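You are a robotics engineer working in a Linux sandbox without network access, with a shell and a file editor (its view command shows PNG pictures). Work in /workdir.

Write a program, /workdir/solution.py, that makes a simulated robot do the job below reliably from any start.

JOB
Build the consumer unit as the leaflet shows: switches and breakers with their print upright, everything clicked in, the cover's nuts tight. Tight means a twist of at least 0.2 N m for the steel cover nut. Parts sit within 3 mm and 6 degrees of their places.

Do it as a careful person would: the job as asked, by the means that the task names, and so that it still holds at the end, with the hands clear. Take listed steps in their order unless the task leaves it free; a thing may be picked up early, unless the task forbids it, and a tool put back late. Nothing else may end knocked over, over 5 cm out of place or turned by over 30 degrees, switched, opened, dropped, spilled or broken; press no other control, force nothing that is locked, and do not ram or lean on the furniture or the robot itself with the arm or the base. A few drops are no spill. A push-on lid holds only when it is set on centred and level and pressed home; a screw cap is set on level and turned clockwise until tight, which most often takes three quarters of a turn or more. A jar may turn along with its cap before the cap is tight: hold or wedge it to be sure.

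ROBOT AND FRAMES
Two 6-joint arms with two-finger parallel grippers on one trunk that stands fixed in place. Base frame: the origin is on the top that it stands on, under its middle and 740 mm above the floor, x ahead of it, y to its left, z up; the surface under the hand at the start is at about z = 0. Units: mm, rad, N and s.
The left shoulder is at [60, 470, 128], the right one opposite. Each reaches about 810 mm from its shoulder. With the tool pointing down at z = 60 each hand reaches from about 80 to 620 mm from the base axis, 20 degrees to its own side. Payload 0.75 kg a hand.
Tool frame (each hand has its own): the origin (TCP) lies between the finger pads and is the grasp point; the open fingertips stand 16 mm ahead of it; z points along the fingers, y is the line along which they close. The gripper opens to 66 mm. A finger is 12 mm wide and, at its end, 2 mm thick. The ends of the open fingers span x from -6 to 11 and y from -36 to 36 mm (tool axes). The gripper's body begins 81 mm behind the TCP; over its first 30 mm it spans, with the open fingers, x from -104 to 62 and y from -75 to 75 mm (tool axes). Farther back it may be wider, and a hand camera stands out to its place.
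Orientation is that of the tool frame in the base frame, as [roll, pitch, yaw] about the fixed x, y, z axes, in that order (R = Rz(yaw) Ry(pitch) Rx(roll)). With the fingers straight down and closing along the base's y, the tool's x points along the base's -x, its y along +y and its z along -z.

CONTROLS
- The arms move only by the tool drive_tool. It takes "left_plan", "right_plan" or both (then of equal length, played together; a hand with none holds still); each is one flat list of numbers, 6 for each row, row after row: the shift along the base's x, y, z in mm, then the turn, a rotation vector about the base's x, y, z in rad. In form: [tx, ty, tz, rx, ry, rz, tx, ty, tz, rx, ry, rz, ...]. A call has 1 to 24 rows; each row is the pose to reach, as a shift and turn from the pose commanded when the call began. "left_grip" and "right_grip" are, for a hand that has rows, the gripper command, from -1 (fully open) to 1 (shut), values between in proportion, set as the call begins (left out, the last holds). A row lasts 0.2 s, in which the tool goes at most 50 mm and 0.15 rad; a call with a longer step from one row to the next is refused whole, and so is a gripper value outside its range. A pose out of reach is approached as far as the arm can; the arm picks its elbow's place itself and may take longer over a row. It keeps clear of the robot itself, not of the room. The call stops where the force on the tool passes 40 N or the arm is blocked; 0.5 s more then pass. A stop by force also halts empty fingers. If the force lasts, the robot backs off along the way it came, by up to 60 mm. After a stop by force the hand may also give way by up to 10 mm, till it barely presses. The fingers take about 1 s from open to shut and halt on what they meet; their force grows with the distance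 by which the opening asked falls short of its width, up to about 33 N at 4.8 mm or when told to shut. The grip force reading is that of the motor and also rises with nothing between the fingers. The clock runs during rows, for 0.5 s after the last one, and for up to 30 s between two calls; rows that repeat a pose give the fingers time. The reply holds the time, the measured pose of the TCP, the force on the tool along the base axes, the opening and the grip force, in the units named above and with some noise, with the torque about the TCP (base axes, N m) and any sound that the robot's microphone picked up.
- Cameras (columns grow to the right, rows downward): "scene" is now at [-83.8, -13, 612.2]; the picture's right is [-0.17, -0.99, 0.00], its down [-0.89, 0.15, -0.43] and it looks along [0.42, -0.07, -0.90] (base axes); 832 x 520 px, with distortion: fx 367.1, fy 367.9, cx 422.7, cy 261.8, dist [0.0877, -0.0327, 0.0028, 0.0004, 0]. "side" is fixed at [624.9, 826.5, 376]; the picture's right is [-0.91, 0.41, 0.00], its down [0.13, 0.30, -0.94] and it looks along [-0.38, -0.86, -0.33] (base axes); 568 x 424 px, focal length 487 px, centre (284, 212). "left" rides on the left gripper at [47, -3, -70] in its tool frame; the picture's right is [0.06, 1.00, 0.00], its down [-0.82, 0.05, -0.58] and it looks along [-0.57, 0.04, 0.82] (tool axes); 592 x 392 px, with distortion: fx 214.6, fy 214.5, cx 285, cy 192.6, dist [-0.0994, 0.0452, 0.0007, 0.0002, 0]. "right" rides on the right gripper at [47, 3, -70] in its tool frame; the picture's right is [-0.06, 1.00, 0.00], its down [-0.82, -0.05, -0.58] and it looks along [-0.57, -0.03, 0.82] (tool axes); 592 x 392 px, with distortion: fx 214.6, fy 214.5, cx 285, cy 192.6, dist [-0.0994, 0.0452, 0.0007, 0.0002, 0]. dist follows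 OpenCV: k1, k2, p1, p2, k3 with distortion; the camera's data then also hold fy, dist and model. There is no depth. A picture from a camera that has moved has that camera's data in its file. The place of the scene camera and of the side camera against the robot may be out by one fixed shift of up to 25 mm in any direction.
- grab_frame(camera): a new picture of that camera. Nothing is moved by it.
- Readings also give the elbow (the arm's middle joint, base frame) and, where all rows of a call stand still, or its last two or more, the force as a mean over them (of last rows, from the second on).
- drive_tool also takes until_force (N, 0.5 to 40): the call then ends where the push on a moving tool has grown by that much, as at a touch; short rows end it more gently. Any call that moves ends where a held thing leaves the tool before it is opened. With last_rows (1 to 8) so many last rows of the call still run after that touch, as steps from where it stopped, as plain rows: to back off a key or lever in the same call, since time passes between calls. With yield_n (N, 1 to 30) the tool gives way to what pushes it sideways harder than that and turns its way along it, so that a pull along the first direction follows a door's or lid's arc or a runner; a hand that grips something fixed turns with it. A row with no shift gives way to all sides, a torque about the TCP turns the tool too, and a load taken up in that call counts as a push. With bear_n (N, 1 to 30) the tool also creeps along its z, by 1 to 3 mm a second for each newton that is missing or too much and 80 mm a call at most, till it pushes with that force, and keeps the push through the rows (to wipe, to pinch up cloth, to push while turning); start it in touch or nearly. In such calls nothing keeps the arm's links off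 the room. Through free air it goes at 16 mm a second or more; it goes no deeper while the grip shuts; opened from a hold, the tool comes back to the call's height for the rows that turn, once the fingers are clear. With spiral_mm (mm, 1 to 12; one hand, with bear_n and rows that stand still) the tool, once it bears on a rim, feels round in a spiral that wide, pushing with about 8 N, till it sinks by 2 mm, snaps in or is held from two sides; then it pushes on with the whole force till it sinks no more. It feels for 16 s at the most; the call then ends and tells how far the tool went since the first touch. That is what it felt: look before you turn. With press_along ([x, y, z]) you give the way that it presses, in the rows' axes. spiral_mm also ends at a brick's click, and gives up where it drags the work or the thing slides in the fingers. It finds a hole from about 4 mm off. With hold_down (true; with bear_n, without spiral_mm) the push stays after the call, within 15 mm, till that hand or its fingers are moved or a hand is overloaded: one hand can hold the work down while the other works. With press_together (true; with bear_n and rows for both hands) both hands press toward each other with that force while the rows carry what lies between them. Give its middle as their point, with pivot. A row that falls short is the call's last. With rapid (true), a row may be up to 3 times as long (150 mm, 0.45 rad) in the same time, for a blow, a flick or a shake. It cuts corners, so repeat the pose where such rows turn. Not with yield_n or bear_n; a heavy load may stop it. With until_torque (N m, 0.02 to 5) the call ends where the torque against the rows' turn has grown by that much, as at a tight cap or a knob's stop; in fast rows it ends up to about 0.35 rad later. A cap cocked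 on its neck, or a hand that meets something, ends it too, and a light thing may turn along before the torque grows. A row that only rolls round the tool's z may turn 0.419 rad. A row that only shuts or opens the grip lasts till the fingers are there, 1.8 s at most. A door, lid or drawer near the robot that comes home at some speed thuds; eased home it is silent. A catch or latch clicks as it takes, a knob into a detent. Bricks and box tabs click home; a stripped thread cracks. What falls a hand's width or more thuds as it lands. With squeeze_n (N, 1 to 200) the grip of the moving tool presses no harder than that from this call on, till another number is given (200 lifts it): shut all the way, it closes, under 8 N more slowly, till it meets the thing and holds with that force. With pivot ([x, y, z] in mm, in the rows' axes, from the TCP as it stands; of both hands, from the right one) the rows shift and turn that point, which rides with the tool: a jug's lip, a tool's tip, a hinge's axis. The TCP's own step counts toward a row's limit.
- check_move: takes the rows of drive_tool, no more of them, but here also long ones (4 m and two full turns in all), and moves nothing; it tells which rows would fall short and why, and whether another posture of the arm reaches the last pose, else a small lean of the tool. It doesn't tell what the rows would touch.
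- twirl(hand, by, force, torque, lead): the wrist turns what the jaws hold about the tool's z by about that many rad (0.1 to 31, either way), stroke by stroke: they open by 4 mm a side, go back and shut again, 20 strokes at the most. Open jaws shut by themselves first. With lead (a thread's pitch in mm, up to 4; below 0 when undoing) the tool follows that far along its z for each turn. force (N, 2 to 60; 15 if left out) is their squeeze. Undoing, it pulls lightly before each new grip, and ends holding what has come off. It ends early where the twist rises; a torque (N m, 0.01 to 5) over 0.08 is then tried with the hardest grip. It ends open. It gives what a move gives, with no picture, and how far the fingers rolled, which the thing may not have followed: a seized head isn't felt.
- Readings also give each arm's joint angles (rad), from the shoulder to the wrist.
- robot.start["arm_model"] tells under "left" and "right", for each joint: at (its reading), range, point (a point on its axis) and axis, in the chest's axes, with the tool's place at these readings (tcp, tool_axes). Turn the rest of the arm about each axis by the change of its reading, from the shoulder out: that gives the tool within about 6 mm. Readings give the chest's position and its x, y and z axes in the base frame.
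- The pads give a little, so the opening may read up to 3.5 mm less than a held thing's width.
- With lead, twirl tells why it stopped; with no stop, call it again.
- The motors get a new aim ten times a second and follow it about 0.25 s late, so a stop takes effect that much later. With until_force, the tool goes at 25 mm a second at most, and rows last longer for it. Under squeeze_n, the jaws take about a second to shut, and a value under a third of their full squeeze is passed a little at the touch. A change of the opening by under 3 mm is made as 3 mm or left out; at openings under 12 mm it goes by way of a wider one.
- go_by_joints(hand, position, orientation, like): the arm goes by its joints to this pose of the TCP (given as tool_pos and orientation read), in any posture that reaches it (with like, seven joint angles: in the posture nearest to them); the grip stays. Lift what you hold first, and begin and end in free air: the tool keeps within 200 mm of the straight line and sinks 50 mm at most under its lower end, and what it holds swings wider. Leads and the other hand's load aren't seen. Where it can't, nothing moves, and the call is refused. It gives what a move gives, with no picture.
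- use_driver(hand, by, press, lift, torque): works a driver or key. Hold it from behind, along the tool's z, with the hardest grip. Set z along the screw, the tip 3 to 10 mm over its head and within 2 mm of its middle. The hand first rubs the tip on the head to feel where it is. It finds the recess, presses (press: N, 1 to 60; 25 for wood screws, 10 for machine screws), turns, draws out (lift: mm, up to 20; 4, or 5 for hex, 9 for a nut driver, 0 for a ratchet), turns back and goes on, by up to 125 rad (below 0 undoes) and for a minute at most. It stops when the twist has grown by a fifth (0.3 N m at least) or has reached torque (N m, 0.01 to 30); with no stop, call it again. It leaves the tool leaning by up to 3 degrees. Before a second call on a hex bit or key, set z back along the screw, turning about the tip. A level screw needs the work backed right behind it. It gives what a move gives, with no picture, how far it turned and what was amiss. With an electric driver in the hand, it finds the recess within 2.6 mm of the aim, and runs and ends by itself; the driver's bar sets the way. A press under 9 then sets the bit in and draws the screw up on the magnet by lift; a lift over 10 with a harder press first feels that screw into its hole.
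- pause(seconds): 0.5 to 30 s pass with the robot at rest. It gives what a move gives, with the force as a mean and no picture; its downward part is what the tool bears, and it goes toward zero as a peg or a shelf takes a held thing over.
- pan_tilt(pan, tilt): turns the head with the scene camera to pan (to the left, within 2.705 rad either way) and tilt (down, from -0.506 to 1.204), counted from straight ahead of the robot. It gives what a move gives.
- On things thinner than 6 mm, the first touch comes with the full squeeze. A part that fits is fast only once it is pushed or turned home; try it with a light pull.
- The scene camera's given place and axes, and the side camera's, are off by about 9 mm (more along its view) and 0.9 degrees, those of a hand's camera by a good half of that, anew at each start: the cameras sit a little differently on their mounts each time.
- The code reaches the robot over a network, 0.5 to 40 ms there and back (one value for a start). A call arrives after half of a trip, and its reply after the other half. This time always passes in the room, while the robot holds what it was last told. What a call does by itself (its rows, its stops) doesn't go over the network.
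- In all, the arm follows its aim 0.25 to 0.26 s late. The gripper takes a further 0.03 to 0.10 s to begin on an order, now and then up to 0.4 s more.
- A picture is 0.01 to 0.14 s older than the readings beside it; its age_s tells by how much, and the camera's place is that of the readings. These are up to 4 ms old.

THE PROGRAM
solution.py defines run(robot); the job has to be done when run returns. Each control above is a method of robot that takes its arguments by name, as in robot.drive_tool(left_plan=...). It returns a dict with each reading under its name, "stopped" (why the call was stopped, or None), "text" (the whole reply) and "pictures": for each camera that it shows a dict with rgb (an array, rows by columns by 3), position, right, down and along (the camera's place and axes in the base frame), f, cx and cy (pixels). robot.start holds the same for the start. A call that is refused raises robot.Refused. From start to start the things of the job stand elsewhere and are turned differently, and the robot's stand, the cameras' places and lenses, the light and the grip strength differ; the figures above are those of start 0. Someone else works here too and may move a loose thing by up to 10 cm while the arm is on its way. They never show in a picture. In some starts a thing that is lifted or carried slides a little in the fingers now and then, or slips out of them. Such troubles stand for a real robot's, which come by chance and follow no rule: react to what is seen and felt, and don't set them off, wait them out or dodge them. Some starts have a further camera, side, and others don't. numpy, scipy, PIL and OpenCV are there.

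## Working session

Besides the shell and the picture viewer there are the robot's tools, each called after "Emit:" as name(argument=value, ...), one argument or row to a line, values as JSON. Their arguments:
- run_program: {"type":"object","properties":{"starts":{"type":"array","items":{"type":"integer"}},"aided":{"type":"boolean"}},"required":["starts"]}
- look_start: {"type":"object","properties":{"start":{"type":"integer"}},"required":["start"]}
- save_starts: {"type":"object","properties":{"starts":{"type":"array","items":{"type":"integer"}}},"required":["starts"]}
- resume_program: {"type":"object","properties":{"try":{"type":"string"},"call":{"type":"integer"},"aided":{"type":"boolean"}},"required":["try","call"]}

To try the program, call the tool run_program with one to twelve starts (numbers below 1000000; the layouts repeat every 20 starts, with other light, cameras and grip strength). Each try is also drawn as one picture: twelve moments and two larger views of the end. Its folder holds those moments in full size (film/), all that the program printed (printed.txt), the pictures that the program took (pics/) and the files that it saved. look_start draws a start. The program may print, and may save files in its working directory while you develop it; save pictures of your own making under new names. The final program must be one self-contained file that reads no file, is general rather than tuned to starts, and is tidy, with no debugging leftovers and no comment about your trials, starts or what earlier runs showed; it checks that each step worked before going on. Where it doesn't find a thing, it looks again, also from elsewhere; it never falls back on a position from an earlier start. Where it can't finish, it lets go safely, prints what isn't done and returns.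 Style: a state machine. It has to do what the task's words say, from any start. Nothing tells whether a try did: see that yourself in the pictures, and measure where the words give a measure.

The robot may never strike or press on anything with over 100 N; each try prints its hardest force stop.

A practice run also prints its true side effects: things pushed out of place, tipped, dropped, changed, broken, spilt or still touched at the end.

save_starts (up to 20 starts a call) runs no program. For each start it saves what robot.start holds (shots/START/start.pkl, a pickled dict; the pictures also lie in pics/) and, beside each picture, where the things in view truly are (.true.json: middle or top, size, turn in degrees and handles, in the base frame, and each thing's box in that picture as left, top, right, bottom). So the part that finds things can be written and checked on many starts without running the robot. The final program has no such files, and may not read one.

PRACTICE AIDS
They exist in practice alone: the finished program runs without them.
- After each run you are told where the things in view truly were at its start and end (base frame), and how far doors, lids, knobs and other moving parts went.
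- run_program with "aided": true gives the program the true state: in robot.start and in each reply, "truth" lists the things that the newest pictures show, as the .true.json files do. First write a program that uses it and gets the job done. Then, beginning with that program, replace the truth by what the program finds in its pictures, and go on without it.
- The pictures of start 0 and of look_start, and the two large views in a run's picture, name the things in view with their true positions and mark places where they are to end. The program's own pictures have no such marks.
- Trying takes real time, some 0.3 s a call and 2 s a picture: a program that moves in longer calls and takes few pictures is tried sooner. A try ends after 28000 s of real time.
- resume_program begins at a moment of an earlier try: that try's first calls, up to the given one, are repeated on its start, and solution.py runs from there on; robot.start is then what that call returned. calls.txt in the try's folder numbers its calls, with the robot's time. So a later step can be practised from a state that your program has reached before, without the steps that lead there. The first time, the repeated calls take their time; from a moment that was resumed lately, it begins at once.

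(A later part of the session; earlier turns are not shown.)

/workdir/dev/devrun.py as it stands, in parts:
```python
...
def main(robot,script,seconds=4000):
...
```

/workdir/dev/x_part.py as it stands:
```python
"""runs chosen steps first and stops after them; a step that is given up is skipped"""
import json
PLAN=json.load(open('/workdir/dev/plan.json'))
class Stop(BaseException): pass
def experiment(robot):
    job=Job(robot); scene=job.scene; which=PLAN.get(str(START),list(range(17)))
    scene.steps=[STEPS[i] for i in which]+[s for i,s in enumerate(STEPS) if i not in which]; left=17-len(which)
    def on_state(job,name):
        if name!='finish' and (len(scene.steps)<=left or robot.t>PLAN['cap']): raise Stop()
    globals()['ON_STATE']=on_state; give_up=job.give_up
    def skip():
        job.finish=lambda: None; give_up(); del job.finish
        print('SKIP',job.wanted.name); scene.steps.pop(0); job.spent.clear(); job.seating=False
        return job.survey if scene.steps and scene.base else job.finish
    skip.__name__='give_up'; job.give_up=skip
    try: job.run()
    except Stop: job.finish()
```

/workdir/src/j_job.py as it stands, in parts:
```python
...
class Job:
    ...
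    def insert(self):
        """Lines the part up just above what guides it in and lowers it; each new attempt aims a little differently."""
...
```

```bash
cd /workdir; export OMP_NUM_THREADS=1 OPENBLAS_NUM_THREADS=1; (timeout 550 python3 dev/mock.py 0 1 2 3 4 > tmp/m1.txt 2>&1 &) ; timeout 550 python3 dev/mock.py 5 6 7 8 9 10 > tmp/m2.txt 2>&1; sleep 5; cut -c1-260 tmp/m1.txt tmp/m2.txt; cat dev/brief.py
```

```text
0 t1108 calls 502 pics 248 cpu 36  | grom pL40 dL49 pL0 SL0  | grom pL0 dL0 pR0 SR0  | busb pR18 SR0  | eart pL11 hL59 SR15  | neut pL5 hL54 SR16  | main pL0 SL0  | trip pL45 dL45 pR15 SR15  | yell pL15 SL15  | yell pL15 SL15  | blue pL45 dL45 pR0 SR0  | blue 
1 t1191 calls 537 pics 260 cpu 34  | grom pL0 SL0  | grom pL30 dL30 pR0 SR0  | busb pR2 SR0  | eart pL32 hL43 SR0  | neut pL10 hL54 SR15  | main pL45 dL45 pR15 SR15  | trip pL9 dL0 pL30 dL60 pR15 SR15  | yell pL0 dL0 pR15 SR15  | yell pL0 dL0 pR15 SR15  | blue
2 t1138 calls 486 pics 240 cpu 32  | grom pL1 SL0 <SKIP grommet>  | busb pR1 SR0  | eart pL6 hL43 SR0  | neut pL23 hL42 SR30  | main pL9 dL0 pR45 SR45  | trip  | trip  | trip pL30 dL31 pR45 dR45 pR15 SR15  | yell pL15 dL16 pR15 SR15  | yell pL15 dL15 pR15 SR15
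3 t1171 calls 521 pics 254 cpu 38  | grom pL1 SL0  | grom pL0 dL0 pR0 SR0  | busb pR2 SR0  | eart pL16 hL43 SR0  | neut pL13 hL42 SR16  | main pL33 dL44 pR15 SR15  | trip pL46 dL45 pR15 SR15  | yell pL0 dL0 pR15 SR15  | yell pL0 dL0 pR15 SR15  | blue pL1 dL0 p
4 t925 calls 414 pics 214 cpu 38  | grom pL0 SL1  | grom pL50 dL40 pL10 SL10  | busb pL0 SL0  | eart pL1 hL42 SR15  | neut pR9 hR38 SL1  | main pL38 dL31 pR45 SR45  | main SR45 <SKIP trip switch>  | yell pL0 SL0  | yell pL1 SL0  | blue pL1 SL0  | blue pL15 SL1
5 t1142 calls 509 pics 253 cpu 32  | grom pL1 SL0  | grom pL20 dL20 pR0 SR0  | busb pR15 SR15  | eart pL14 hL43 SR0  | neut pR9 hR43 SL15  | main pL30 dL60 pR15 SR15  | trip pL15 SL15  | yell pL0 dL0 pR15 SR15  | yell pR31 SR31  | blue pL15 dL16 pR15 SR15  | b
6 t1202 calls 543 pics 266 cpu 35  | grom pL0 SL0  | grom pL1 dL0 pR0 SR0  | busb pR0 SR0  | eart pL1 hL43 SR0  | neut pR1 hR47 SL16  | main pL35 dL60 pR15 SR15  | trip pL34 dL45 pR15 SR15  | yell pL1 dL0 pR15 SR15  | yell pL0 dL0 pR15 SR15  | blue pL1 dL0 pR0
7 t1019 calls 468 pics 242 cpu 38  | grom pL2 SL1  | grom pR10 SR10  | busb pR0 SR0  | eart pL1 hL54 SR15  | neut pL1 dL0 pR30 hR36 SL0  | main pL46 dL45 pL0 SL0  | trip pL0 SL0  | yell pL15 SL15  | yell pL15 SL15  | blue pL15 SL15  | blue pL0 dL0 pR15 SR15  |
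8 t1168 calls 528 pics 259 cpu 39  | grom pL0 SL0  | grom pL9 dL10 pL40 dL50 pR0 SR0  | busb pL5 hL42 SR16  | eart pL0 hL54 SR16  | neut pR15 hR46 SL15  | main pL45 dL45 pL0 SL0  | trip pL15 SL16  | yell pL0 dL0 pR15 SR15  | yell pL0 dL0 pR15 SR15  | blue pL0 
9 t1211 calls 542 pics 267 cpu 40  | grom pL50 dL40 pL0 SL0  | grom pL1 dL0 pR0 SR0  | busb pR2 SR0  | eart pL15 hL46 SR0  | neut pL0 hL42 SR30  | main pL31 dL60 pL15 SL15  | trip pL40 dL60 pR15 SR15  | yell pL1 dL0 pR15 SR15  | yell pL0 dL0 pR15 SR15  | blue 
10 t1121 calls 503 pics 256 cpu 38  | grom  | grom  | grom pL13 dL10 pL42 dL50 pL0 SL0  | grom pL20 SL20  | busb pL3 SL0  | eart pL3 hL42 SR15  | neut pL5 hL43 dR0 pL0 SL0  | main pL0 dL0 pR30 dR60 pL0 SL0  | trip pL1 dL0 pL45 dL45 pL0 SL0  | yell pL0 SL0  | y
"""one line per step: python3 dev/brief.py RUN"""
import sys,glob,re
for d in sorted(glob.glob('/workdir/runs/%s*'%sys.argv[1])):
    T=open(d+'/out.txt').read().splitlines(); line=''; t=0
    S={'inspect':'i','pick':'P','set_down':'D','hand_over':'H','seat':'S','insert':'n','lift':'^','press':'p','tighten':'t','search':'?','recover':'R','make_room':'M','give_up':'GIVEUP'}
    for l in T:
        if l.startswith('== '): line+=S.get(l.split()[1],''); t=re.search(r' t(\d+)',l).group(1)
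        elif l.startswith('   BUILT'): line+=':'+l.split()[1][:4]+t+' '
        elif l.startswith('Setback'): line+='<%s>'%l[9:].replace('the ','')[:60]
        elif l.startswith('   !!') and 'thud' in l: line+='<THUD>'
        elif l.startswith('   !!') and 'force' in l.lower(): line+='!'
        elif l.startswith(('SKIP','Not done')) or 'Error' in l: line+='[%s] '%l[:90]
    print(d.split('start')[-1],line,T[-1][:14],'t'+str(t))
```

```bash
cd /workdir; tail -22 dev/mock.py; ls tmp/mock* 2>/dev/null; grep -n -A40 "BUILT neutral" tmp/mock4.txt | cut -c1-200 | grep -v "align\|shut" | head -60
```

```text
        for a in job.rig.arms: a.jump(a.home); a.calibrated=True
        return job.choose
    job.prepare=prepare
    def skip():
        print('SKIP',job.wanted.name); sc.steps.pop(0); job.spent.clear(); job.seating=False
        for a in job.rig.arms:
            if a.held: sc.parts.remove(a.held); a.held=None; R.w[a.side]=66; a.jump(a.home)
        return job.choose if sc.steps else None
    job.search=job.recover=skip
    return ns,G,job,R
if __name__=='__main__':
    for N in map(int,sys.argv[1:]):
        ns,G,job,R=make(N); buf=io.StringIO(); c=time.process_time()
        with contextlib.redirect_stdout(buf):
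            try: job.run()
            except Exception: traceback.print_exc(file=sys.stdout)
        txt=buf.getvalue(); open(f'/workdir/tmp/mock{N}.txt','w').write(txt); line=''
        for l in txt.splitlines():
            if l.startswith('== inspect'): line+=' | '+l.split(None,4)[4][:4]+' '
            elif l.startswith('   ->'): w=l.split(); line+={'pick':'p','set_down':'d','hand_over':'h','seat':'S'}.get(w[1],w[1])+w[2][0].upper()+l.split('tilt ')[1].split()[0]+' '
            elif l.startswith(('Setback','SKIP')) or 'Error' in l: line+='<'+l[:70]+'> '
        print(N,'t%.0f calls %d pics %d cpu %.0f'%(R.t,R.n,R.pics,time.process_time()-c),line,flush=True)
tmp/mock0.txt
tmp/mock1.txt
tmp/mock10.txt
tmp/mock12.txt
tmp/mock15.txt
tmp/mock17.txt
tmp/mock19.txt
tmp/mock2.txt
tmp/mock3.txt
tmp/mock4.txt
tmp/mock5.txt
tmp/mock6.txt
tmp/mock7.txt
tmp/mock8.txt
tmp/mock9.txt
122:   BUILT neutral bar [0.0 0.0 0.0|0.0 0.0 0.0] 
123-== survey  #119 t259 
124-== choose  #119 t259 
125-== inspect  #119 t259 main switch
126-== plan  #121 t264 main switch
127-   -> pick left grip z [-0.9 -0.5  0.0] w 44 tilt 38 at [507.5 537.1  30.9] tight 15.0 q [ 24.0  27.0  99.0 -44.0  61.0 -72.0]
128-== pick  #121 t264 main switch
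132-== plan  #128 t279 main switch
133-   -> set_down left grip z [-0.9 -0.5  0.0] w 44 tilt 31 at [ 216.1 -194.3   39.7] tight 15.6 q [-79.0  57.0  39.0   8.0  54.0 164.0]
134-== set_down  #128 t279 main switch
136-   lower [-3.4 1.6 -0.2|0.0 0.1 -0.6] read [0 0 0]
137-== plan  #136 t304 main switch
138-   -> pick right grip z [-0.7  0.0 -0.7] w 44.8 tilt 45 at [ 190.8 -251.2   36.2] tight 14.0 q [ 89.0 -10.0 159.0 -80.0  41.0 -46.0]
139-== pick  #136 t304 main switch
143-== plan  #147 t333 main switch
144-   -> seat right grip z [-0.7 -0.0 -0.7] w 44.8 tilt 45 at [372.4 121.2  96.5] tight 30.0 q [ 55.0  44.0  58.0  34.0  44.0 -51.0]
145-== seat  #147 t333 main switch
146-== insert  #150 t342 main switch
149-   lower [0.4 0.8 -0.3|-0.0 -0.0 -0.1] read [0 0 0]
150-   is_in True [-0.1 0.8 -2.8|-0.0 -0.0 -0.1] 
151-== press  #153 t346 main switch
152-== release  #153 t348 main switch
153-== check  #155 t352 main switch
154-   BUILT main switch [0.0 0.0 0.0|0.0 0.0 0.0] 
155-== survey  #155 t352 
156-== choose  #155 t352 
157-== inspect  #155 t352 main switch
158-== plan  #158 t361 main switch
159-   -> seat right grip z [-0.7 -0.0 -0.7] w 44.8 tilt 45 at [372.4 121.2  96.5] tight 30.0 q [ 55.0  44.0  58.0  34.0  44.0 -51.0]
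160-== choose  #158 t361 
161-SKIP trip switch
162-== choose  #158 t361 
```

```bash
cd /workdir; echo '{"cap":2150}' > dev/plan.json; cat > solution.py <<'E'
import sys
sys.path.insert(0, '/workdir/dev')
import devrun
def run(robot):
    devrun.main(robot, '/workdir/dev/x_part.py', 13000)
E
cat dev/watch.py; df -h /workdir | tail -1; du -sh runs
```

```text
"""wall-clock watchdog for dev runs"""
import os,sys,threading,time,faulthandler
def watchdog(seconds):
    def bark():
        t=time.time()
        ev=threading.Event(); ev.wait(seconds)
        with open('watchdog.txt','w') as f:
            f.write('watchdog\n'); f.flush(); faulthandler.dump_traceback(f)
        os._exit(3)
    threading.Thread(target=bark,daemon=True).start()
/dev/vda        252G  3.4G   78G   5% /
1.6G	runs
```

Emit:
run_program(
  starts=[100,101,102,103,104,105,106,107,108,109,110,111],
  aided=true,
)

```text
start 100: the program ran to its end; ended at 1361 s after 930 calls; force stops 0; side effects: none; picture: runs/023_start100/film.png
truly, at the start (base frame, mm): consumer unit base middle [367.0, -35.0, 52.0], turned -89.0 degrees; orange busbar middle [154.0, -149.0, 13.0], turned -99.0 degrees; white front cover middle [353.0, -360.0, 43.0], turned 1.0 degrees; cable grommet middle [493.0, 415.0, 14.0], turned -176.0 degrees; cable grommet middle [436.0, 289.0, 20.0], turned 113.0 degrees; blue neutral bar middle [175.0, 149.0, 15.0], turned -49.0 degrees; green earth bar middle [174.0, 14.0, 15.0], turned 79.0 degrees; red main switch middle [435.0, 341.0, 46.0], turned -89.0 degrees; black trip switch middle [531.0, 280.0, 27.0], turned 68.0 degrees; yellow breaker middle [312.0, 254.0, 46.0], turned -89.0 degrees; yellow breaker middle [314.0, 154.0, 46.0], turned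 -89.0 degrees; blue breaker middle [310.0, 354.0, 46.0], turned -89.0 degrees; blue breaker middle [313.0, 204.0, 46.0], turned -89.0 degrees; green breaker middle [311.0, 304.0, 46.0], turned -89.0 degrees; green breaker middle [438.0, 211.0, 46.0], turned -89.0 degrees; grey blanking module middle [420.0, -227.0, 18.0], turned -128.0 degrees
truly, at the end (base frame, mm): consumer unit base middle [367.0, -35.0, 52.0], turned -89.0 degrees; orange busbar middle [325.0, -51.0, 20.0], turned -89.0 degrees; white front cover middle [366.0, -36.0, 59.0], turned -89.0 degrees; cable grommet middle [313.0, 72.0, 25.0], turned 151.0 degrees; cable grommet middle [317.0, -144.0, 25.0], turned 32.0 degrees; blue neutral bar middle [422.0, 21.0, 26.0], turned 91.0 degrees; green earth bar middle [424.0, -89.0, 26.0], turned -89.0 degrees; red main switch middle [366.0, 46.0, 65.0], turned -89.0 degrees; black trip switch middle [366.0, 10.0, 65.0], turned -89.0 degrees; yellow breaker middle [367.0, -17.0, 65.0], turned -89.0 degrees; yellow breaker middle [367.0, -35.0, 65.0], turned -89.0 degrees; blue breaker middle [367.0, -71.0, 65.0], turned -89.0 degrees; blue breaker middle [367.0, -53.0, 65.0], turned -89.0 degrees; green breaker middle [368.0, -89.0, 65.0], turned -89.0 degrees; green breaker middle [368.0, -107.0, 65.0], turned -89.0 degrees; grey blanking module middle [368.0, -125.0, 61.0], turned -89.0 degrees

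start 101: the program ran to its end; ended at 1518 s after 998 calls; force stops 0; side effects: none; picture: runs/023_start101/film.png
truly, at the start (base frame, mm): consumer unit base middle [409.0, -60.0, 52.0], turned -91.0 degrees; orange busbar middle [255.0, -33.0, 16.0], turned -35.0 degrees; white front cover middle [328.0, -436.0, 43.0], turned -135.0 degrees; cable grommet middle [578.0, 180.0, 20.0], turned -42.0 degrees; cable grommet middle [242.0, 238.0, 20.0], turned -144.0 degrees; blue neutral bar middle [196.0, 66.0, 13.0], turned 156.0 degrees; green earth bar middle [202.0, -194.0, 15.0], turned -107.0 degrees; red main switch middle [565.0, 261.0, 27.0], turned 90.0 degrees; black trip switch middle [288.0, 385.0, 25.0], turned 89.0 degrees; yellow breaker middle [363.0, 231.0, 46.0], turned -91.0 degrees; yellow breaker middle [362.0, 131.0, 46.0], turned -91.0 degrees; blue breaker middle [365.0, 331.0, 46.0], turned -91.0 degrees; blue breaker middle [362.0, 181.0, 46.0], turned -91.0 degrees; green breaker middle [364.0, 281.0, 46.0], turned -91.0 degrees; green breaker middle [487.0, 184.0, 46.0], turned -91.0 degrees; grey blanking module middle [406.0, -245.0, 42.0], turned -91.0 degrees
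truly, at the end (base frame, mm): consumer unit base middle [406.0, -60.0, 52.0], turned -90.0 degrees; orange busbar middle [364.0, -76.0, 20.0], turned -90.0 degrees; white front cover middle [407.0, -61.0, 59.0], turned 90.0 degrees; cable grommet middle [354.0, -168.0, 25.0], turned -158.0 degrees; cable grommet middle [354.0, 48.0, 25.0], turned -113.0 degrees; blue neutral bar middle [462.0, -5.0, 26.0], turned -90.0 degrees; green earth bar middle [462.0, -115.0, 26.0], turned -89.0 degrees; red main switch middle [406.0, 21.0, 66.0], turned -91.0 degrees; black trip switch middle [406.0, -15.0, 65.0], turned -90.0 degrees; yellow breaker middle [406.0, -42.0, 65.0], turned -90.0 degrees; yellow breaker middle [406.0, -60.0, 65.0], turned -90.0 degrees; blue breaker middle [406.0, -78.0, 65.0], turned -90.0 degrees; blue breaker middle [406.0, -96.0, 65.0], turned -90.0 degrees; green breaker middle [406.0, -114.0, 65.0], turned -90.0 degrees; green breaker middle [406.0, -132.0, 65.0], turned -90.0 degrees; grey blanking module middle [406.0, -150.0, 61.0], turned -90.0 degrees

start 102: the program ran to its end; ended at 1753 s after 1168 calls; force stops 0; side effects: none; picture: runs/023_start102/film.png
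truly, at the start (base frame, mm): consumer unit base middle [409.0, -53.0, 52.0], turned -91.0 degrees; orange busbar middle [223.0, -138.0, 16.0], turned 169.0 degrees; white front cover middle [400.0, -464.0, 43.0], turned 108.0 degrees; cable grommet middle [290.0, 338.0, 20.0], turned 75.0 degrees; cable grommet middle [615.0, 391.0, 14.0], turned 179.0 degrees; blue neutral bar middle [197.0, 285.0, 12.0], turned -67.0 degrees; green earth bar middle [189.0, 100.0, 12.0], turned -34.0 degrees; red main switch middle [465.0, 380.0, 26.0], turned 89.0 degrees; black trip switch middle [566.0, 231.0, 27.0], turned 8.0 degrees; yellow breaker middle [364.0, 237.0, 46.0], turned -91.0 degrees; yellow breaker middle [363.0, 137.0, 46.0], turned -91.0 degrees; blue breaker middle [366.0, 337.0, 46.0], turned -91.0 degrees; blue breaker middle [363.0, 187.0, 46.0], turned -91.0 degrees; green breaker middle [365.0, 287.0, 46.0], turned -91.0 degrees; green breaker middle [489.0, 190.0, 46.0], turned -91.0 degrees; grey blanking module middle [406.0, -238.0, 42.0], turned -91.0 degrees
truly, at the end (base frame, mm): consumer unit base middle [409.0, -53.0, 52.0], turned -91.0 degrees; orange busbar middle [367.0, -68.0, 20.0], turned 89.0 degrees; white front cover middle [410.0, -52.0, 59.0], turned -91.0 degrees; cable grommet middle [359.0, 56.0, 25.0], turned 79.0 degrees; cable grommet middle [355.0, -160.0, 25.0], turned -83.0 degrees; green earth bar middle [464.0, -109.0, 26.0], turned -91.0 degrees; red main switch middle [410.0, 28.0, 65.0], turned -91.0 degrees; black trip switch middle [409.0, -8.0, 65.0], turned -91.0 degrees; yellow breaker middle [409.0, -35.0, 65.0], turned -92.0 degrees; yellow breaker middle [409.0, -53.0, 65.0], turned -92.0 degrees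; blue breaker middle [408.0, -71.0, 65.0], turned -92.0 degrees; blue breaker middle [408.0, -89.0, 65.0], turned -92.0 degrees; green breaker middle [408.0, -107.0, 65.0], turned -92.0 degrees; green breaker middle [407.0, -125.0, 65.0], turned -92.0 degrees; grey blanking module middle [407.0, -143.0, 61.0], turned -91.0 degrees; steel cover nut middle [407.0, -175.0, 84.0], turned -1.0 degrees

start 103: the program ran to its end; ended at 1619 s after 1077 calls; force stops 1, the hardest at 40 N; side effects: none; picture: runs/023_start103/film.png
truly, at the start (base frame, mm): consumer unit base middle [419.0, -64.0, 52.0], turned -91.0 degrees; orange busbar middle [215.0, -228.0, 16.0], turned 39.0 degrees; white front cover middle [410.0, -366.0, 43.0], turned 95.0 degrees; cable grommet middle [542.0, 242.0, 20.0], turned 4.0 degrees; cable grommet middle [306.0, 355.0, 20.0], turned 89.0 degrees; blue neutral bar middle [207.0, -30.0, 14.0], turned 30.0 degrees; green earth bar middle [230.0, 73.0, 15.0], turned 166.0 degrees; red main switch middle [205.0, 229.0, 25.0], turned 177.0 degrees; black trip switch middle [240.0, 326.0, 27.0], turned -174.0 degrees; yellow breaker middle [372.0, 227.0, 46.0], turned -91.0 degrees; yellow breaker middle [371.0, 127.0, 46.0], turned -91.0 degrees; blue breaker middle [374.0, 327.0, 46.0], turned -91.0 degrees; blue breaker middle [372.0, 177.0, 46.0], turned -91.0 degrees; green breaker middle [373.0, 277.0, 46.0], turned -91.0 degrees; green breaker middle [497.0, 180.0, 46.0], turned -91.0 degrees; grey blanking module middle [220.0, -108.0, 18.0], turned 175.0 degrees
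truly, at the end (base frame, mm): consumer unit base middle [418.0, -64.0, 52.0], turned -91.0 degrees; orange busbar middle [376.0, -79.0, 20.0], turned 89.0 degrees; white front cover middle [417.0, -64.0, 59.0], turned -91.0 degrees; cable grommet middle [364.0, -171.0, 25.0], turned 26.0 degrees; blue neutral bar middle [475.0, -10.0, 26.0], turned -91.0 degrees; green earth bar middle [473.0, -120.0, 26.0], turned -91.0 degrees; red main switch middle [419.0, 17.0, 65.0], turned -91.0 degrees; black trip switch middle [419.0, -19.0, 65.0], turned -91.0 degrees; yellow breaker middle [418.0, -46.0, 65.0], turned -91.0 degrees; yellow breaker middle [418.0, -64.0, 65.0], turned -91.0 degrees; blue breaker middle [418.0, -82.0, 65.0], turned -91.0 degrees; blue breaker middle [417.0, -100.0, 65.0], turned -91.0 degrees; green breaker middle [417.0, -136.0, 65.0], turned -91.0 degrees; green breaker middle [417.0, -118.0, 65.0], turned -91.0 degrees; grey blanking module middle [417.0, -154.0, 61.0], turned -91.0 degrees; steel cover nut middle [420.0, 58.0, 84.0], turned 128.0 degrees

start 104: the program ran to its end; ended at 1692 s after 1088 calls; force stops 4, the hardest at 43 N; side effects: none; picture: runs/023_start104/film.png
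truly, at the start (base frame, mm): consumer unit base middle [363.0, 52.0, 52.0], turned -91.0 degrees; orange busbar middle [222.0, -36.0, 16.0], turned -91.0 degrees; white front cover middle [360.0, -348.0, 43.0], turned -104.0 degrees; cable grommet middle [190.0, 225.0, 20.0], turned 33.0 degrees; cable grommet middle [137.0, 165.0, 14.0], turned -83.0 degrees; blue neutral bar middle [151.0, -21.0, 14.0], turned 44.0 degrees; green earth bar middle [168.0, 63.0, 15.0], turned 175.0 degrees; red main switch middle [505.0, 491.0, 25.0], turned 89.0 degrees; black trip switch middle [422.0, 482.0, 27.0], turned 87.0 degrees; yellow breaker middle [317.0, 342.0, 46.0], turned -91.0 degrees; yellow breaker middle [316.0, 242.0, 46.0], turned -91.0 degrees; blue breaker middle [318.0, 442.0, 46.0], turned -91.0 degrees; blue breaker middle [316.0, 292.0, 46.0], turned -91.0 degrees; green breaker middle [318.0, 392.0, 46.0], turned -91.0 degrees; green breaker middle [441.0, 296.0, 46.0], turned -91.0 degrees; grey blanking module middle [393.0, -150.0, 18.0], turned -110.0 degrees
truly, at the end (base frame, mm): consumer unit base middle [369.0, 49.0, 52.0], turned -93.0 degrees; orange busbar middle [326.0, 35.0, 20.0], turned -93.0 degrees; white front cover middle [369.0, 48.0, 59.0], turned 86.0 degrees; cable grommet middle [323.0, 160.0, 25.0], turned 57.0 degrees; cable grommet middle [311.0, -56.0, 25.0], turned 161.0 degrees; blue neutral bar middle [428.0, 101.0, 26.0], turned -94.0 degrees; green earth bar middle [422.0, -9.0, 26.0], turned 87.0 degrees; red main switch middle [373.0, 130.0, 66.0], turned -93.0 degrees; black trip switch middle [371.0, 94.0, 65.0], turned -93.0 degrees; yellow breaker middle [370.0, 67.0, 65.0], turned -94.0 degrees; yellow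 breaker middle [369.0, 49.0, 65.0], turned -94.0 degrees; blue breaker middle [368.0, 31.0, 65.0], turned -93.0 degrees; blue breaker middle [367.0, 13.0, 65.0], turned -94.0 degrees; green breaker middle [366.0, -5.0, 65.0], turned -94.0 degrees; green breaker middle [365.0, -23.0, 65.0], turned -94.0 degrees; grey blanking module middle [364.0, -41.0, 61.0], turned -94.0 degrees

start 105: the program ran to its end; ended at 1532 s after 995 calls; force stops 0; side effects: none; picture: runs/023_start105/film.png
truly, at the start (base frame, mm): consumer unit base middle [390.0, -67.0, 52.0], turned -88.0 degrees; orange busbar middle [243.0, 130.0, 16.0], turned 91.0 degrees; white front cover middle [350.0, -480.0, 43.0], turned -170.0 degrees; cable grommet middle [196.0, 347.0, 20.0], turned 131.0 degrees; cable grommet middle [396.0, 338.0, 20.0], turned 165.0 degrees; blue neutral bar middle [195.0, -207.0, 15.0], turned -16.0 degrees; green earth bar middle [199.0, 15.0, 15.0], turned -115.0 degrees; red main switch middle [475.0, 348.0, 27.0], turned 121.0 degrees; black trip switch middle [453.0, 241.0, 46.0], turned -88.0 degrees; yellow breaker middle [329.0, 221.0, 46.0], turned -88.0 degrees; yellow breaker middle [333.0, 121.0, 46.0], turned -88.0 degrees; blue breaker middle [325.0, 321.0, 46.0], turned -88.0 degrees; blue breaker middle [331.0, 171.0, 46.0], turned -88.0 degrees; green breaker middle [327.0, 271.0, 46.0], turned -88.0 degrees; green breaker middle [455.0, 181.0, 46.0], turned -88.0 degrees; grey blanking module middle [480.0, -269.0, 18.0], turned -164.0 degrees
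truly, at the end (base frame, mm): consumer unit base middle [389.0, -67.0, 52.0], turned -88.0 degrees; orange busbar middle [347.0, -84.0, 20.0], turned -88.0 degrees; white front cover middle [388.0, -67.0, 59.0], turned 92.0 degrees; cable grommet middle [333.0, 39.0, 25.0], turned 111.0 degrees; cable grommet middle [341.0, -177.0, 25.0], turned 161.0 degrees; blue neutral bar middle [443.0, -10.0, 26.0], turned 92.0 degrees; green earth bar middle [447.0, -120.0, 26.0], turned 92.0 degrees; red main switch middle [386.0, 14.0, 65.0], turned -88.0 degrees; black trip switch middle [388.0, -22.0, 65.0], turned -88.0 degrees; yellow breaker middle [389.0, -49.0, 65.0], turned -88.0 degrees; yellow breaker middle [389.0, -67.0, 65.0], turned -88.0 degrees; blue breaker middle [391.0, -103.0, 65.0], turned -88.0 degrees; blue breaker middle [390.0, -85.0, 65.0], turned -88.0 degrees; green breaker middle [391.0, -121.0, 65.0], turned -88.0 degrees; green breaker middle [392.0, -139.0, 65.0], turned -88.0 degrees; grey blanking module middle [393.0, -157.0, 61.0], turned -89.0 degrees

start 106: the program ran to its end; ended at 1576 s after 1051 calls; force stops 0; side effects: none; picture: runs/023_start106/film.png
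truly, at the start (base frame, mm): consumer unit base middle [405.0, -58.0, 52.0], turned -90.0 degrees; orange busbar middle [271.0, -196.0, 16.0], turned -93.0 degrees; white front cover middle [407.0, -418.0, 43.0], turned 177.0 degrees; cable grommet middle [218.0, 288.0, 20.0], turned 21.0 degrees; cable grommet middle [479.0, 326.0, 20.0], turned 77.0 degrees; blue neutral bar middle [203.0, -74.0, 15.0], turned 91.0 degrees; green earth bar middle [195.0, 67.0, 14.0], turned 5.0 degrees; red main switch middle [177.0, 142.0, 23.0], turned 180.0 degrees; black trip switch middle [483.0, 385.0, 25.0], turned 87.0 degrees; yellow breaker middle [358.0, 233.0, 46.0], turned -90.0 degrees; yellow breaker middle [357.0, 133.0, 46.0], turned -90.0 degrees; blue breaker middle [359.0, 333.0, 46.0], turned -90.0 degrees; blue breaker middle [357.0, 183.0, 46.0], turned -90.0 degrees; green breaker middle [358.0, 283.0, 46.0], turned -90.0 degrees; green breaker middle [482.0, 187.0, 46.0], turned -90.0 degrees; grey blanking module middle [390.0, -273.0, 18.0], turned 21.0 degrees
truly, at the end (base frame, mm): consumer unit base middle [405.0, -58.0, 52.0], turned -90.0 degrees; orange busbar middle [363.0, -73.0, 20.0], turned -90.0 degrees; white front cover middle [404.0, -59.0, 59.0], turned 90.0 degrees; cable grommet middle [352.0, -165.0, 25.0], turned -92.0 degrees; cable grommet middle [354.0, 51.0, 25.0], turned 78.0 degrees; blue neutral bar middle [461.0, -3.0, 26.0], turned 90.0 degrees; green earth bar middle [460.0, -113.0, 26.0], turned -90.0 degrees; red main switch middle [405.0, 23.0, 65.0], turned -90.0 degrees; black trip switch middle [405.0, -13.0, 65.0], turned -90.0 degrees; yellow breaker middle [405.0, -40.0, 65.0], turned -90.0 degrees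; yellow breaker middle [405.0, -58.0, 65.0], turned -90.0 degrees; blue breaker middle [405.0, -76.0, 65.0], turned -91.0 degrees; blue breaker middle [405.0, -94.0, 65.0], turned -91.0 degrees; green breaker middle [404.0, -112.0, 65.0], turned -91.0 degrees; green breaker middle [404.0, -130.0, 65.0], turned -91.0 degrees; grey blanking module middle [404.0, -148.0, 61.0], turned -90.0 degrees

start 107: the program ran to its end; ended at 1520 s after 1049 calls; force stops 0; side effects: none; picture: runs/023_start107/film.png
truly, at the start (base frame, mm): consumer unit base middle [409.0, 27.0, 52.0], turned -90.0 degrees; orange busbar middle [269.0, -64.0, 16.0], turned -90.0 degrees; white front cover middle [305.0, -345.0, 43.0], turned 165.0 degrees; cable grommet middle [260.0, 53.0, 20.0], turned 117.0 degrees; cable grommet middle [206.0, 94.0, 20.0], turned 97.0 degrees; blue neutral bar middle [263.0, 356.0, 15.0], turned -97.0 degrees; green earth bar middle [229.0, -24.0, 15.0], turned -86.0 degrees; red main switch middle [567.0, 408.0, 27.0], turned 101.0 degrees; black trip switch middle [481.0, 333.0, 46.0], turned -90.0 degrees; yellow breaker middle [356.0, 317.0, 46.0], turned -90.0 degrees; yellow breaker middle [357.0, 217.0, 46.0], turned -90.0 degrees; blue breaker middle [356.0, 417.0, 46.0], turned -90.0 degrees; blue breaker middle [357.0, 267.0, 46.0], turned -90.0 degrees; green breaker middle [356.0, 367.0, 46.0], turned -90.0 degrees; green breaker middle [482.0, 273.0, 46.0], turned -90.0 degrees; grey blanking module middle [500.0, -222.0, 18.0], turned 26.0 degrees
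truly, at the end (base frame, mm): consumer unit base middle [404.0, 25.0, 52.0], turned -88.0 degrees; orange busbar middle [363.0, 7.0, 20.0], turned -88.0 degrees; white front cover middle [404.0, 26.0, 59.0], turned 92.0 degrees; cable grommet middle [356.0, -85.0, 25.0], turned 96.0 degrees; cable grommet middle [347.0, 131.0, 25.0], turned 132.0 degrees; blue neutral bar middle [457.0, 83.0, 26.0], turned -88.0 degrees; green earth bar middle [462.0, -27.0, 26.0], turned 93.0 degrees; red main switch middle [400.0, 106.0, 66.0], turned -88.0 degrees; black trip switch middle [402.0, 69.0, 65.0], turned -88.0 degrees; yellow breaker middle [403.0, 43.0, 65.0], turned -88.0 degrees; yellow breaker middle [404.0, 25.0, 65.0], turned -88.0 degrees; blue breaker middle [405.0, 8.0, 65.0], turned -88.0 degrees; blue breaker middle [405.0, -10.0, 65.0], turned -87.0 degrees; green breaker middle [407.0, -47.0, 66.0], turned -88.0 degrees; green breaker middle [406.0, -29.0, 65.0], turned -88.0 degrees; grey blanking module middle [408.0, -64.0, 61.0], turned -87.0 degrees

start 108: the program ran to its end; ended at 1446 s after 962 calls; force stops 0; side effects: none; picture: runs/023_start108/film.png
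truly, at the start (base frame, mm): consumer unit base middle [402.0, -28.0, 52.0], turned -92.0 degrees; orange busbar middle [203.0, -25.0, 16.0], turned 71.0 degrees; white front cover middle [336.0, -395.0, 43.0], turned 12.0 degrees; cable grommet middle [566.0, 355.0, 20.0], turned 63.0 degrees; cable grommet middle [183.0, 357.0, 14.0], turned 95.0 degrees; blue neutral bar middle [236.0, 143.0, 15.0], turned 68.0 degrees; green earth bar middle [295.0, -30.0, 15.0], turned -92.0 degrees; red main switch middle [471.0, 347.0, 27.0], turned 99.0 degrees; black trip switch middle [487.0, 274.0, 46.0], turned -92.0 degrees; yellow breaker middle [362.0, 263.0, 46.0], turned -92.0 degrees; yellow breaker middle [358.0, 163.0, 46.0], turned -92.0 degrees; blue breaker middle [365.0, 363.0, 46.0], turned -92.0 degrees; blue breaker middle [360.0, 213.0, 46.0], turned -92.0 degrees; green breaker middle [363.0, 313.0, 46.0], turned -92.0 degrees; green breaker middle [485.0, 214.0, 46.0], turned -92.0 degrees; grey blanking module middle [395.0, -213.0, 42.0], turned -92.0 degrees
truly, at the end (base frame, mm): consumer unit base middle [400.0, -29.0, 52.0], turned -91.0 degrees; orange busbar middle [358.0, -44.0, 20.0], turned 89.0 degrees; white front cover middle [399.0, -31.0, 59.0], turned -91.0 degrees; cable grommet middle [350.0, 80.0, 25.0], turned 26.0 degrees; cable grommet middle [345.0, -136.0, 25.0], turned 172.0 degrees; blue neutral bar middle [457.0, 24.0, 26.0], turned 89.0 degrees; green earth bar middle [455.0, -86.0, 26.0], turned -91.0 degrees; red main switch middle [402.0, 52.0, 65.0], turned -91.0 degrees; black trip switch middle [401.0, 16.0, 65.0], turned -91.0 degrees; yellow breaker middle [400.0, -11.0, 65.0], turned -91.0 degrees;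 yellow breaker middle [400.0, -29.0, 65.0], turned -91.0 degrees; blue breaker middle [399.0, -47.0, 65.0], turned -91.0 degrees; blue breaker middle [399.0, -65.0, 65.0], turned -91.0 degrees; green breaker middle [399.0, -83.0, 65.0], turned -91.0 degrees; green breaker middle [398.0, -101.0, 65.0], turned -91.0 degrees; grey blanking module middle [398.0, -119.0, 61.0], turned -91.0 degrees

start 109: the program ran to its end; ended at 2104 s after 1388 calls; force stops 1, the hardest at 40 N; side effects: none; picture: runs/023_start109/film.png
truly, at the start (base frame, mm): consumer unit base middle [424.0, -55.0, 52.0], turned -90.0 degrees; orange busbar middle [231.0, -89.0, 16.0], turned -65.0 degrees; white front cover middle [445.0, -445.0, 43.0], turned -24.0 degrees; cable grommet middle [314.0, 393.0, 14.0], turned -3.0 degrees; cable grommet middle [260.0, 254.0, 20.0], turned -63.0 degrees; blue neutral bar middle [196.0, 139.0, 6.0], turned 96.0 degrees; green earth bar middle [317.0, -76.0, 15.0], turned -88.0 degrees; red main switch middle [570.0, 333.0, 27.0], turned -167.0 degrees; black trip switch middle [476.0, 399.0, 23.0], turned 90.0 degrees; yellow breaker middle [374.0, 235.0, 46.0], turned -90.0 degrees; yellow breaker middle [374.0, 135.0, 46.0], turned -90.0 degrees; blue breaker middle [374.0, 335.0, 46.0], turned -90.0 degrees; blue breaker middle [374.0, 185.0, 46.0], turned -90.0 degrees; green breaker middle [374.0, 285.0, 46.0], turned -90.0 degrees; green breaker middle [499.0, 190.0, 46.0], turned -90.0 degrees; grey blanking module middle [433.0, -252.0, 18.0], turned 89.0 degrees
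truly, at the end (base frame, mm): consumer unit base middle [423.0, -57.0, 52.0], turned -90.0 degrees; orange busbar middle [381.0, -73.0, 20.0], turned -90.0 degrees; white front cover middle [422.0, -57.0, 59.0], turned 90.0 degrees; cable grommet middle [371.0, 51.0, 25.0], turned -161.0 degrees; cable grommet middle [372.0, -165.0, 25.0], turned -145.0 degrees; blue neutral bar middle [479.0, -1.0, 26.0], turned 90.0 degrees; green earth bar middle [480.0, -111.0, 26.0], turned -89.0 degrees; red main switch middle [423.0, 24.0, 65.0], turned -90.0 degrees; black trip switch middle [423.0, -12.0, 65.0], turned -90.0 degrees; yellow breaker middle [423.0, -39.0, 65.0], turned -89.0 degrees; yellow breaker middle [423.0, -57.0, 65.0], turned -89.0 degrees; blue breaker middle [424.0, -75.0, 65.0], turned -89.0 degrees; blue breaker middle [424.0, -93.0, 65.0], turned -90.0 degrees; green breaker middle [424.0, -111.0, 65.0], turned -90.0 degrees; green breaker middle [424.0, -129.0, 65.0], turned -90.0 degrees; grey blanking module middle [424.0, -147.0, 61.0], turned -90.0 degrees

start 110: the program ran to its end; ended at 2163 s after 1272 calls; force stops 2, the hardest at 44 N; side effects: cu nut0 is still touched; cu nut1 is still touched; picture: runs/023_start110/film.png
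truly, at the start (base frame, mm): consumer unit base middle [413.0, 50.0, 52.0], turned -90.0 degrees; orange busbar middle [233.0, -55.0, 16.0], turned 3.0 degrees; white front cover middle [278.0, -282.0, 43.0], turned 176.0 degrees; cable grommet middle [249.0, 260.0, 20.0], turned -23.0 degrees; cable grommet middle [198.0, 350.0, 13.0], turned 52.0 degrees; blue neutral bar middle [190.0, 180.0, 12.0], turned -31.0 degrees; green earth bar middle [215.0, 19.0, 15.0], turned -20.0 degrees; red main switch middle [576.0, 475.0, 27.0], turned 64.0 degrees; black trip switch middle [255.0, 427.0, 27.0], turned -175.0 degrees; yellow breaker middle [363.0, 340.0, 46.0], turned -90.0 degrees; yellow breaker middle [363.0, 240.0, 46.0], turned -90.0 degrees; blue breaker middle [363.0, 440.0, 46.0], turned -90.0 degrees; blue breaker middle [363.0, 290.0, 46.0], turned -90.0 degrees; green breaker middle [363.0, 390.0, 46.0], turned -90.0 degrees; green breaker middle [488.0, 295.0, 46.0], turned -90.0 degrees; grey blanking module middle [413.0, -135.0, 42.0], turned -90.0 degrees
truly, at the end (base frame, mm): consumer unit base middle [412.0, 51.0, 52.0], turned -90.0 degrees; orange busbar middle [370.0, 34.0, 20.0], turned 90.0 degrees; white front cover middle [411.0, 49.0, 59.0], turned 90.0 degrees; cable grommet middle [360.0, -58.0, 25.0], turned -48.0 degrees; cable grommet middle [360.0, 158.0, 25.0], turned -81.0 degrees; blue neutral bar middle [468.0, 106.0, 26.0], turned 90.0 degrees; green earth bar middle [468.0, -4.0, 26.0], turned -90.0 degrees; red main switch middle [412.0, 132.0, 65.0], turned -90.0 degrees; black trip switch middle [412.0, 96.0, 65.0], turned -90.0 degrees; yellow breaker middle [412.0, 69.0, 65.0], turned -90.0 degrees; yellow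 breaker middle [412.0, 51.0, 65.0], turned -90.0 degrees; blue breaker middle [412.0, 33.0, 65.0], turned -90.0 degrees; blue breaker middle [412.0, 15.0, 65.0], turned -90.0 degrees; green breaker middle [412.0, -3.0, 65.0], turned -90.0 degrees; green breaker middle [412.0, -21.0, 65.0], turned -90.0 degrees; grey blanking module middle [412.0, -39.0, 61.0], turned 90.0 degrees

start 111: the program ran to its end; ended at 1864 s after 1288 calls; force stops 3, the hardest at 42 N; side effects: none; picture: runs/023_start111/film.png
truly, at the start (base frame, mm): consumer unit base middle [404.0, -52.0, 52.0], turned 78.0 degrees; orange busbar middle [271.0, -156.0, 16.0], turned -90.0 degrees; white front cover middle [441.0, -403.0, 43.0], turned 0.0 degrees; cable grommet middle [250.0, 348.0, 20.0], turned 156.0 degrees; cable grommet middle [193.0, 278.0, 13.0], turned 54.0 degrees; blue neutral bar middle [192.0, 99.0, 6.0], turned -91.0 degrees; green earth bar middle [211.0, -26.0, 15.0], turned 120.0 degrees; red main switch middle [581.0, 216.0, 27.0], turned 175.0 degrees; black trip switch middle [506.0, 333.0, 27.0], turned 12.0 degrees; yellow breaker middle [360.0, 224.0, 46.0], turned -90.0 degrees; yellow breaker middle [361.0, 124.0, 46.0], turned -90.0 degrees; blue breaker middle [360.0, 324.0, 46.0], turned -90.0 degrees; blue breaker middle [360.0, 174.0, 46.0], turned -90.0 degrees; green breaker middle [360.0, 274.0, 46.0], turned -90.0 degrees; green breaker middle [485.0, 179.0, 46.0], turned -90.0 degrees; grey blanking module middle [357.0, -231.0, 18.0], turned 98.0 degrees
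truly, at the end (base frame, mm): consumer unit base middle [403.0, -52.0, 52.0], turned 78.0 degrees; orange busbar middle [448.0, -45.0, 20.0], turned 78.0 degrees; white front cover middle [403.0, -51.0, 59.0], turned 78.0 degrees; cable grommet middle [477.0, 43.0, 25.0], turned 19.0 degrees; cable grommet middle [432.0, -168.0, 25.0], turned -21.0 degrees; blue neutral bar middle [337.0, -94.0, 26.0], turned -102.0 degrees; green earth bar middle [360.0, 14.0, 26.0], turned -103.0 degrees; red main switch middle [386.0, -131.0, 65.0], turned 78.0 degrees; black trip switch middle [394.0, -96.0, 65.0], turned 78.0 degrees; yellow breaker middle [403.0, -52.0, 65.0], turned 78.0 degrees; yellow breaker middle [400.0, -69.0, 65.0], turned 78.0 degrees; blue breaker middle [411.0, -16.0, 65.0], turned 78.0 degrees; blue breaker middle [407.0, -34.0, 65.0], turned 78.0 degrees; green breaker middle [418.0, 19.0, 65.0], turned 78.0 degrees; green breaker middle [415.0, 1.0, 65.0], turned 78.0 degrees; grey blanking module middle [422.0, 36.0, 61.0], turned -102.0 degrees
```

```bash
cd /workdir; python3 dev/brief.py 023
```

```text
100 iiPDPSnp:grom99 iPDPSnp:grom169 iPSnp:busb206 iPHSnp:eart273 iPHSnp:neut342 iPSnp:main385 iPDPSnp:trip477 iPSnp:yell523 iPSnp:yell563 iPDP<right arm stopped: stopped in row 5 (right hand): held thing>RiPSnp:blue669 iPSnp:blue714 iPDPSnp:gree790 iPDPSnp:gree869 iPDPDPSnp:blan970 iPSnp:cove1014 iPSntttttt<left arm is held up>RiPt:nut1184 iPSnttttttt:nut1355  END cpu 97 t1355
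101 iPSnp:grom61 iPDPSnp:grom139 iPSnp:busb177 iPHSnp:eart251 iPHSnp:neut327 iPDPSnp:main418 iPDPDPSnp:trip540 iPDPSnp:yell614 iPDPSnp:yell688 iPDPSnp:blue776 iPDPSnp:blue860 iPDPSnp:gree943 iPDPSnp:gree1031 iPSnp:blan1073 iPSnp:cove1124 iPDP<nut is not where it was>RiPSn<nut is not made out in fingers>RSnttttttt:nut1349 iPSnttttttt:nut1512  END cpu 106 t1512
102 iPSnp:grom62 ??iPDPSnp:grom212 iPSnp:busb251 iPHSnp:eart326 iPHSnp:neut404 iiiiPDPSnp:main507 iiiPDPDPDPDPDPSnp:trip714 iPDPSnp:yell809 iPDPSnp:yell893 iPDPSnp:blue989 iPDPSnp:blue1079 iPDPSnp:gree1165 iPDPSnp:gree1255 iPSn^n^np:blan1318 iPSn^n^n<base is not where it was>RSnp:cove1407 iPSnttttttt:nut1580 iPSnttttttt:nut1746  END cpu 128 t1746
103 iPiP<grommet is not where it was>RiPSnp:grom84 ?iPDPSnp:grom162 iPSnp:busb199 iPHSnp:eart274 iPHSnp:neut345 iPDPSnp!<main switch is not home>RiPSnp:main481 iPDPSnp:trip568 iPDPSSnp:yell640 iPDPSnp:yell712 iP<left arm stopped: stopped in row 6 (left hand): held thing l>RiPDPSnp:blue818 iPDPSnp:blue902 iPD<left arm stopped: stopped in row 8 (left hand): held thing l>RiPDPSnp:gree1024 iP<right arm stopped: stopped in row 9 (right hand): held thing>RiP<right arm stopped: stopped in row 10 (right hand): held thin>RiPSnp:gree1137 iPDPSnp:blan1207 iPSnp:cove1251 iPSnttttttt:nut1424 iPSn^nttttttt:nut1613  END cpu 119 t1613
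104 iPSnp:grom61 iPDPSn<grommet is not made out in fingers>RSnp!<grommet is not home>RiiPDPDPSnp:grom307 iPSnp:busb357 iPHSnp:eart435 iPHSnp:neut503 iiP<left arm stopped: stopped in row 6 (left hand): held thing l>RiPDDPSnp:main648 iPDPSnp!:trip751 iPSnp:yell796 iPSnp:yell832 iPSnp:blue874 iPSnp!<blue breaker is not home>RiPp!^np<blue breaker is not home>RiPp^np:blue1005 iPSnp:gree1050 iPSnp:gree1091 iPDPDPSn^n^np:blan1227 iPSnp:cove1278 iPDPSnttttttt<left arm is held up>RiPt:nut1504 iPSnttttttt:nut1686  END cpu 151 t1686
105 iPSnp:grom75 iPDPSnp:grom153 iPSnp:busb202 iPHSnp:eart274 iPHSnp:neut359 iPDPDPSnp:main486 iPSnp:trip546 iPDPSnp:yell620 iPSnp:yell671 iPDPSnp:blue757 iPDPSnp:blue838 iPDPSnp:gree917 iPDPSnp:gree1006 iPDPDPSnp:blan1121 iPSnp:cove1170 iPDPSnttttttt:nut1354 iPSnttttttt:nut1526  END cpu 114 t1526
106 iPSnp:grom64 iP<fingers shut to 19.9 mm on grommet>RiPDPSnp:grom172 iPSnp:busb208 iPHSnp:eart274 iPHSnp:neut343 iPDPSnp:main426 iPDPSnp:trip509 iPDPSnp:yell582 iPDPSnp:yell654 iPDPSnp:blue742 iPDPSnp:blue828 iPDPSnp:gree910 iPDPSnp:gree999 iPDPDPSnp:blan1098 iPSnp:cove1144 iPDPSnttttttt:nut1336 iPSn^n^n^<nut does not go into its seat>RDPSnttttttt:nut1570  END cpu 96 t1570
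107 iPSnp:grom59 iPSnp:grom102 iPSnp:busb140 iPHSnp:eart220 iPHDiPSnp:neut334 iPDPSnp:main405 iPSnp:trip442 iPSnp:yell482 iPSnp:yell519 iPSnp:blue560 iPDPSnp:blue631 iPDPSD<THUD><right arm stopped: stopped in row 9 (right hand): held thing>RiPDP<right arm stopped: stopped in row 9 (right hand): held thing>RiPSnp:gree808 iPDPSnp:gree892 iP<right arm stopped: stopped in row 7 (right hand): held thing>RiPDPDPSnp:blan1021 iPSn^np:cove1087 iPDPSntttttttt:nut1336 iPSnttttttt:nut1514  END cpu 107 t1514
108 iPSnp:grom63 iP<grommet is not where it was>Rii<left arm finds no clear way>RiPDPDPSnp:grom216 iPSnp:busb254 iPHSnp:eart328 iPHSnp:neut411 iPDPSnp:main487 iPSnp:trip526 iPDPSnp:yell599 iPDPSnp:yell671 iPDPSnp:blue741 iPDPSnp:blue812 iPDPSnp:gree894 iPDPSnp:gree979 iPSnp:blan1020 iPSnp:cove1074 iPDPSn<nut is not made out in fingers>RSnttttttt:nut1278 iPSnttttttt:nut1439  END cpu 112 t1439
109 iiPDPSnp:grom110 iPDPSnp:grom186 iPSnp:busb221 iPH<right hand does not see earth bar>RH<right hand does not see earth bar>RH<right hand does not see earth bar>RHSnp:eart353 iPHSnp:neut420 iPDPSnp:main506 iPDPSnp:trip593 iPDPSnp:yell668 iPDPSnp:yell740 iPDPSnp:blue813 iPDPSnp:blue898 iPDPSnp:gree984 iPDPSnp:gree1071 iPDPDPSnp:blan1202 iPSnp:cove1249 iPSnttt!ttt<left arm is held up>RiiPDPSn^n<nut is not on its stud>RiP<nut is not on its stud>RiPSn^n^<nut does not go into its seat>RDPSn^n^n<nut is not on its stud>RiPSn<nut is not on its stud>RiPSn<nut is not on its stud>RiPSn<nut is not on its stud>RiiP<nut is not on its stud>GIVEUP[Not done: nut, nut] [SKIP nut] iPDPSntttttttt:nut2096  END cpu 128 t2096
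110 iiPPSnp:grom87 iPSnp:grom132 iPSnp:busb171 iPHSnp:eart237 iPDP<neutral bar has left fingers>R<THUD>?iPHSnp:neut378 iPDPDPSnp:main508 iPDPDPSnp:trip624 iPSnp:yell664 iPSnp:yell704 iPSnp!:blue747 iPSnp:blue786 iPDPSnp<green breaker is not home>RiPp!^np:gree914 iPDPSSnp:gree992 iPSnp:blan1038 iPS<base is not where it was>RSnp:cove1088 iPDP<THUD><left arm stopped: stopped in row 13 (left hand): held thing >RiP<left arm stopped: stopped in row 6 (left hand): held thing l>RiPSn^ntttttttttttttttttttttttttttt<fingers have missed nut>RiPttttttttttGIVEUP[Not done: nut, nut] [SKIP nut] iP END cpu 126 t2160
111 iPDPSnp:grom99 iPSnp:grom145 iP<right arm stopped: stopped in row 11 (right hand): held thin>RiPSnp:busb215 iPHSnp<earth bar is not home>RiPHSn^np:eart368 iPHSnp:neut443 iPDPDPSnp:main560 iPDPSnp:trip651 iPDPSnp!<yellow breaker is not home>RiPp:yell754 iPDPSnp<yellow breaker is not home>RiPSnp!^np:yell912 iPSnp<blue breaker is not home>RiPp!^np:blue1011 iP<left arm stopped: stopped in row 6 (left hand): held thing l>RiPSnp:blue1073 iPDPSnp:gree1142 iPSnp:gree1184 iPDPD<right arm stopped: stopped in row 5 (right hand): held thing>RiPDPDPSn^np:blan1374 iPSn^np:cove1433 iP<nut is not where it was>RiPSnttttttt:nut1599 iPD<THUD><right arm stopped: stopped in row 7 (right hand): held thing>RiPDPSn^nttttttt:nut1854  END cpu 146 t1854
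```

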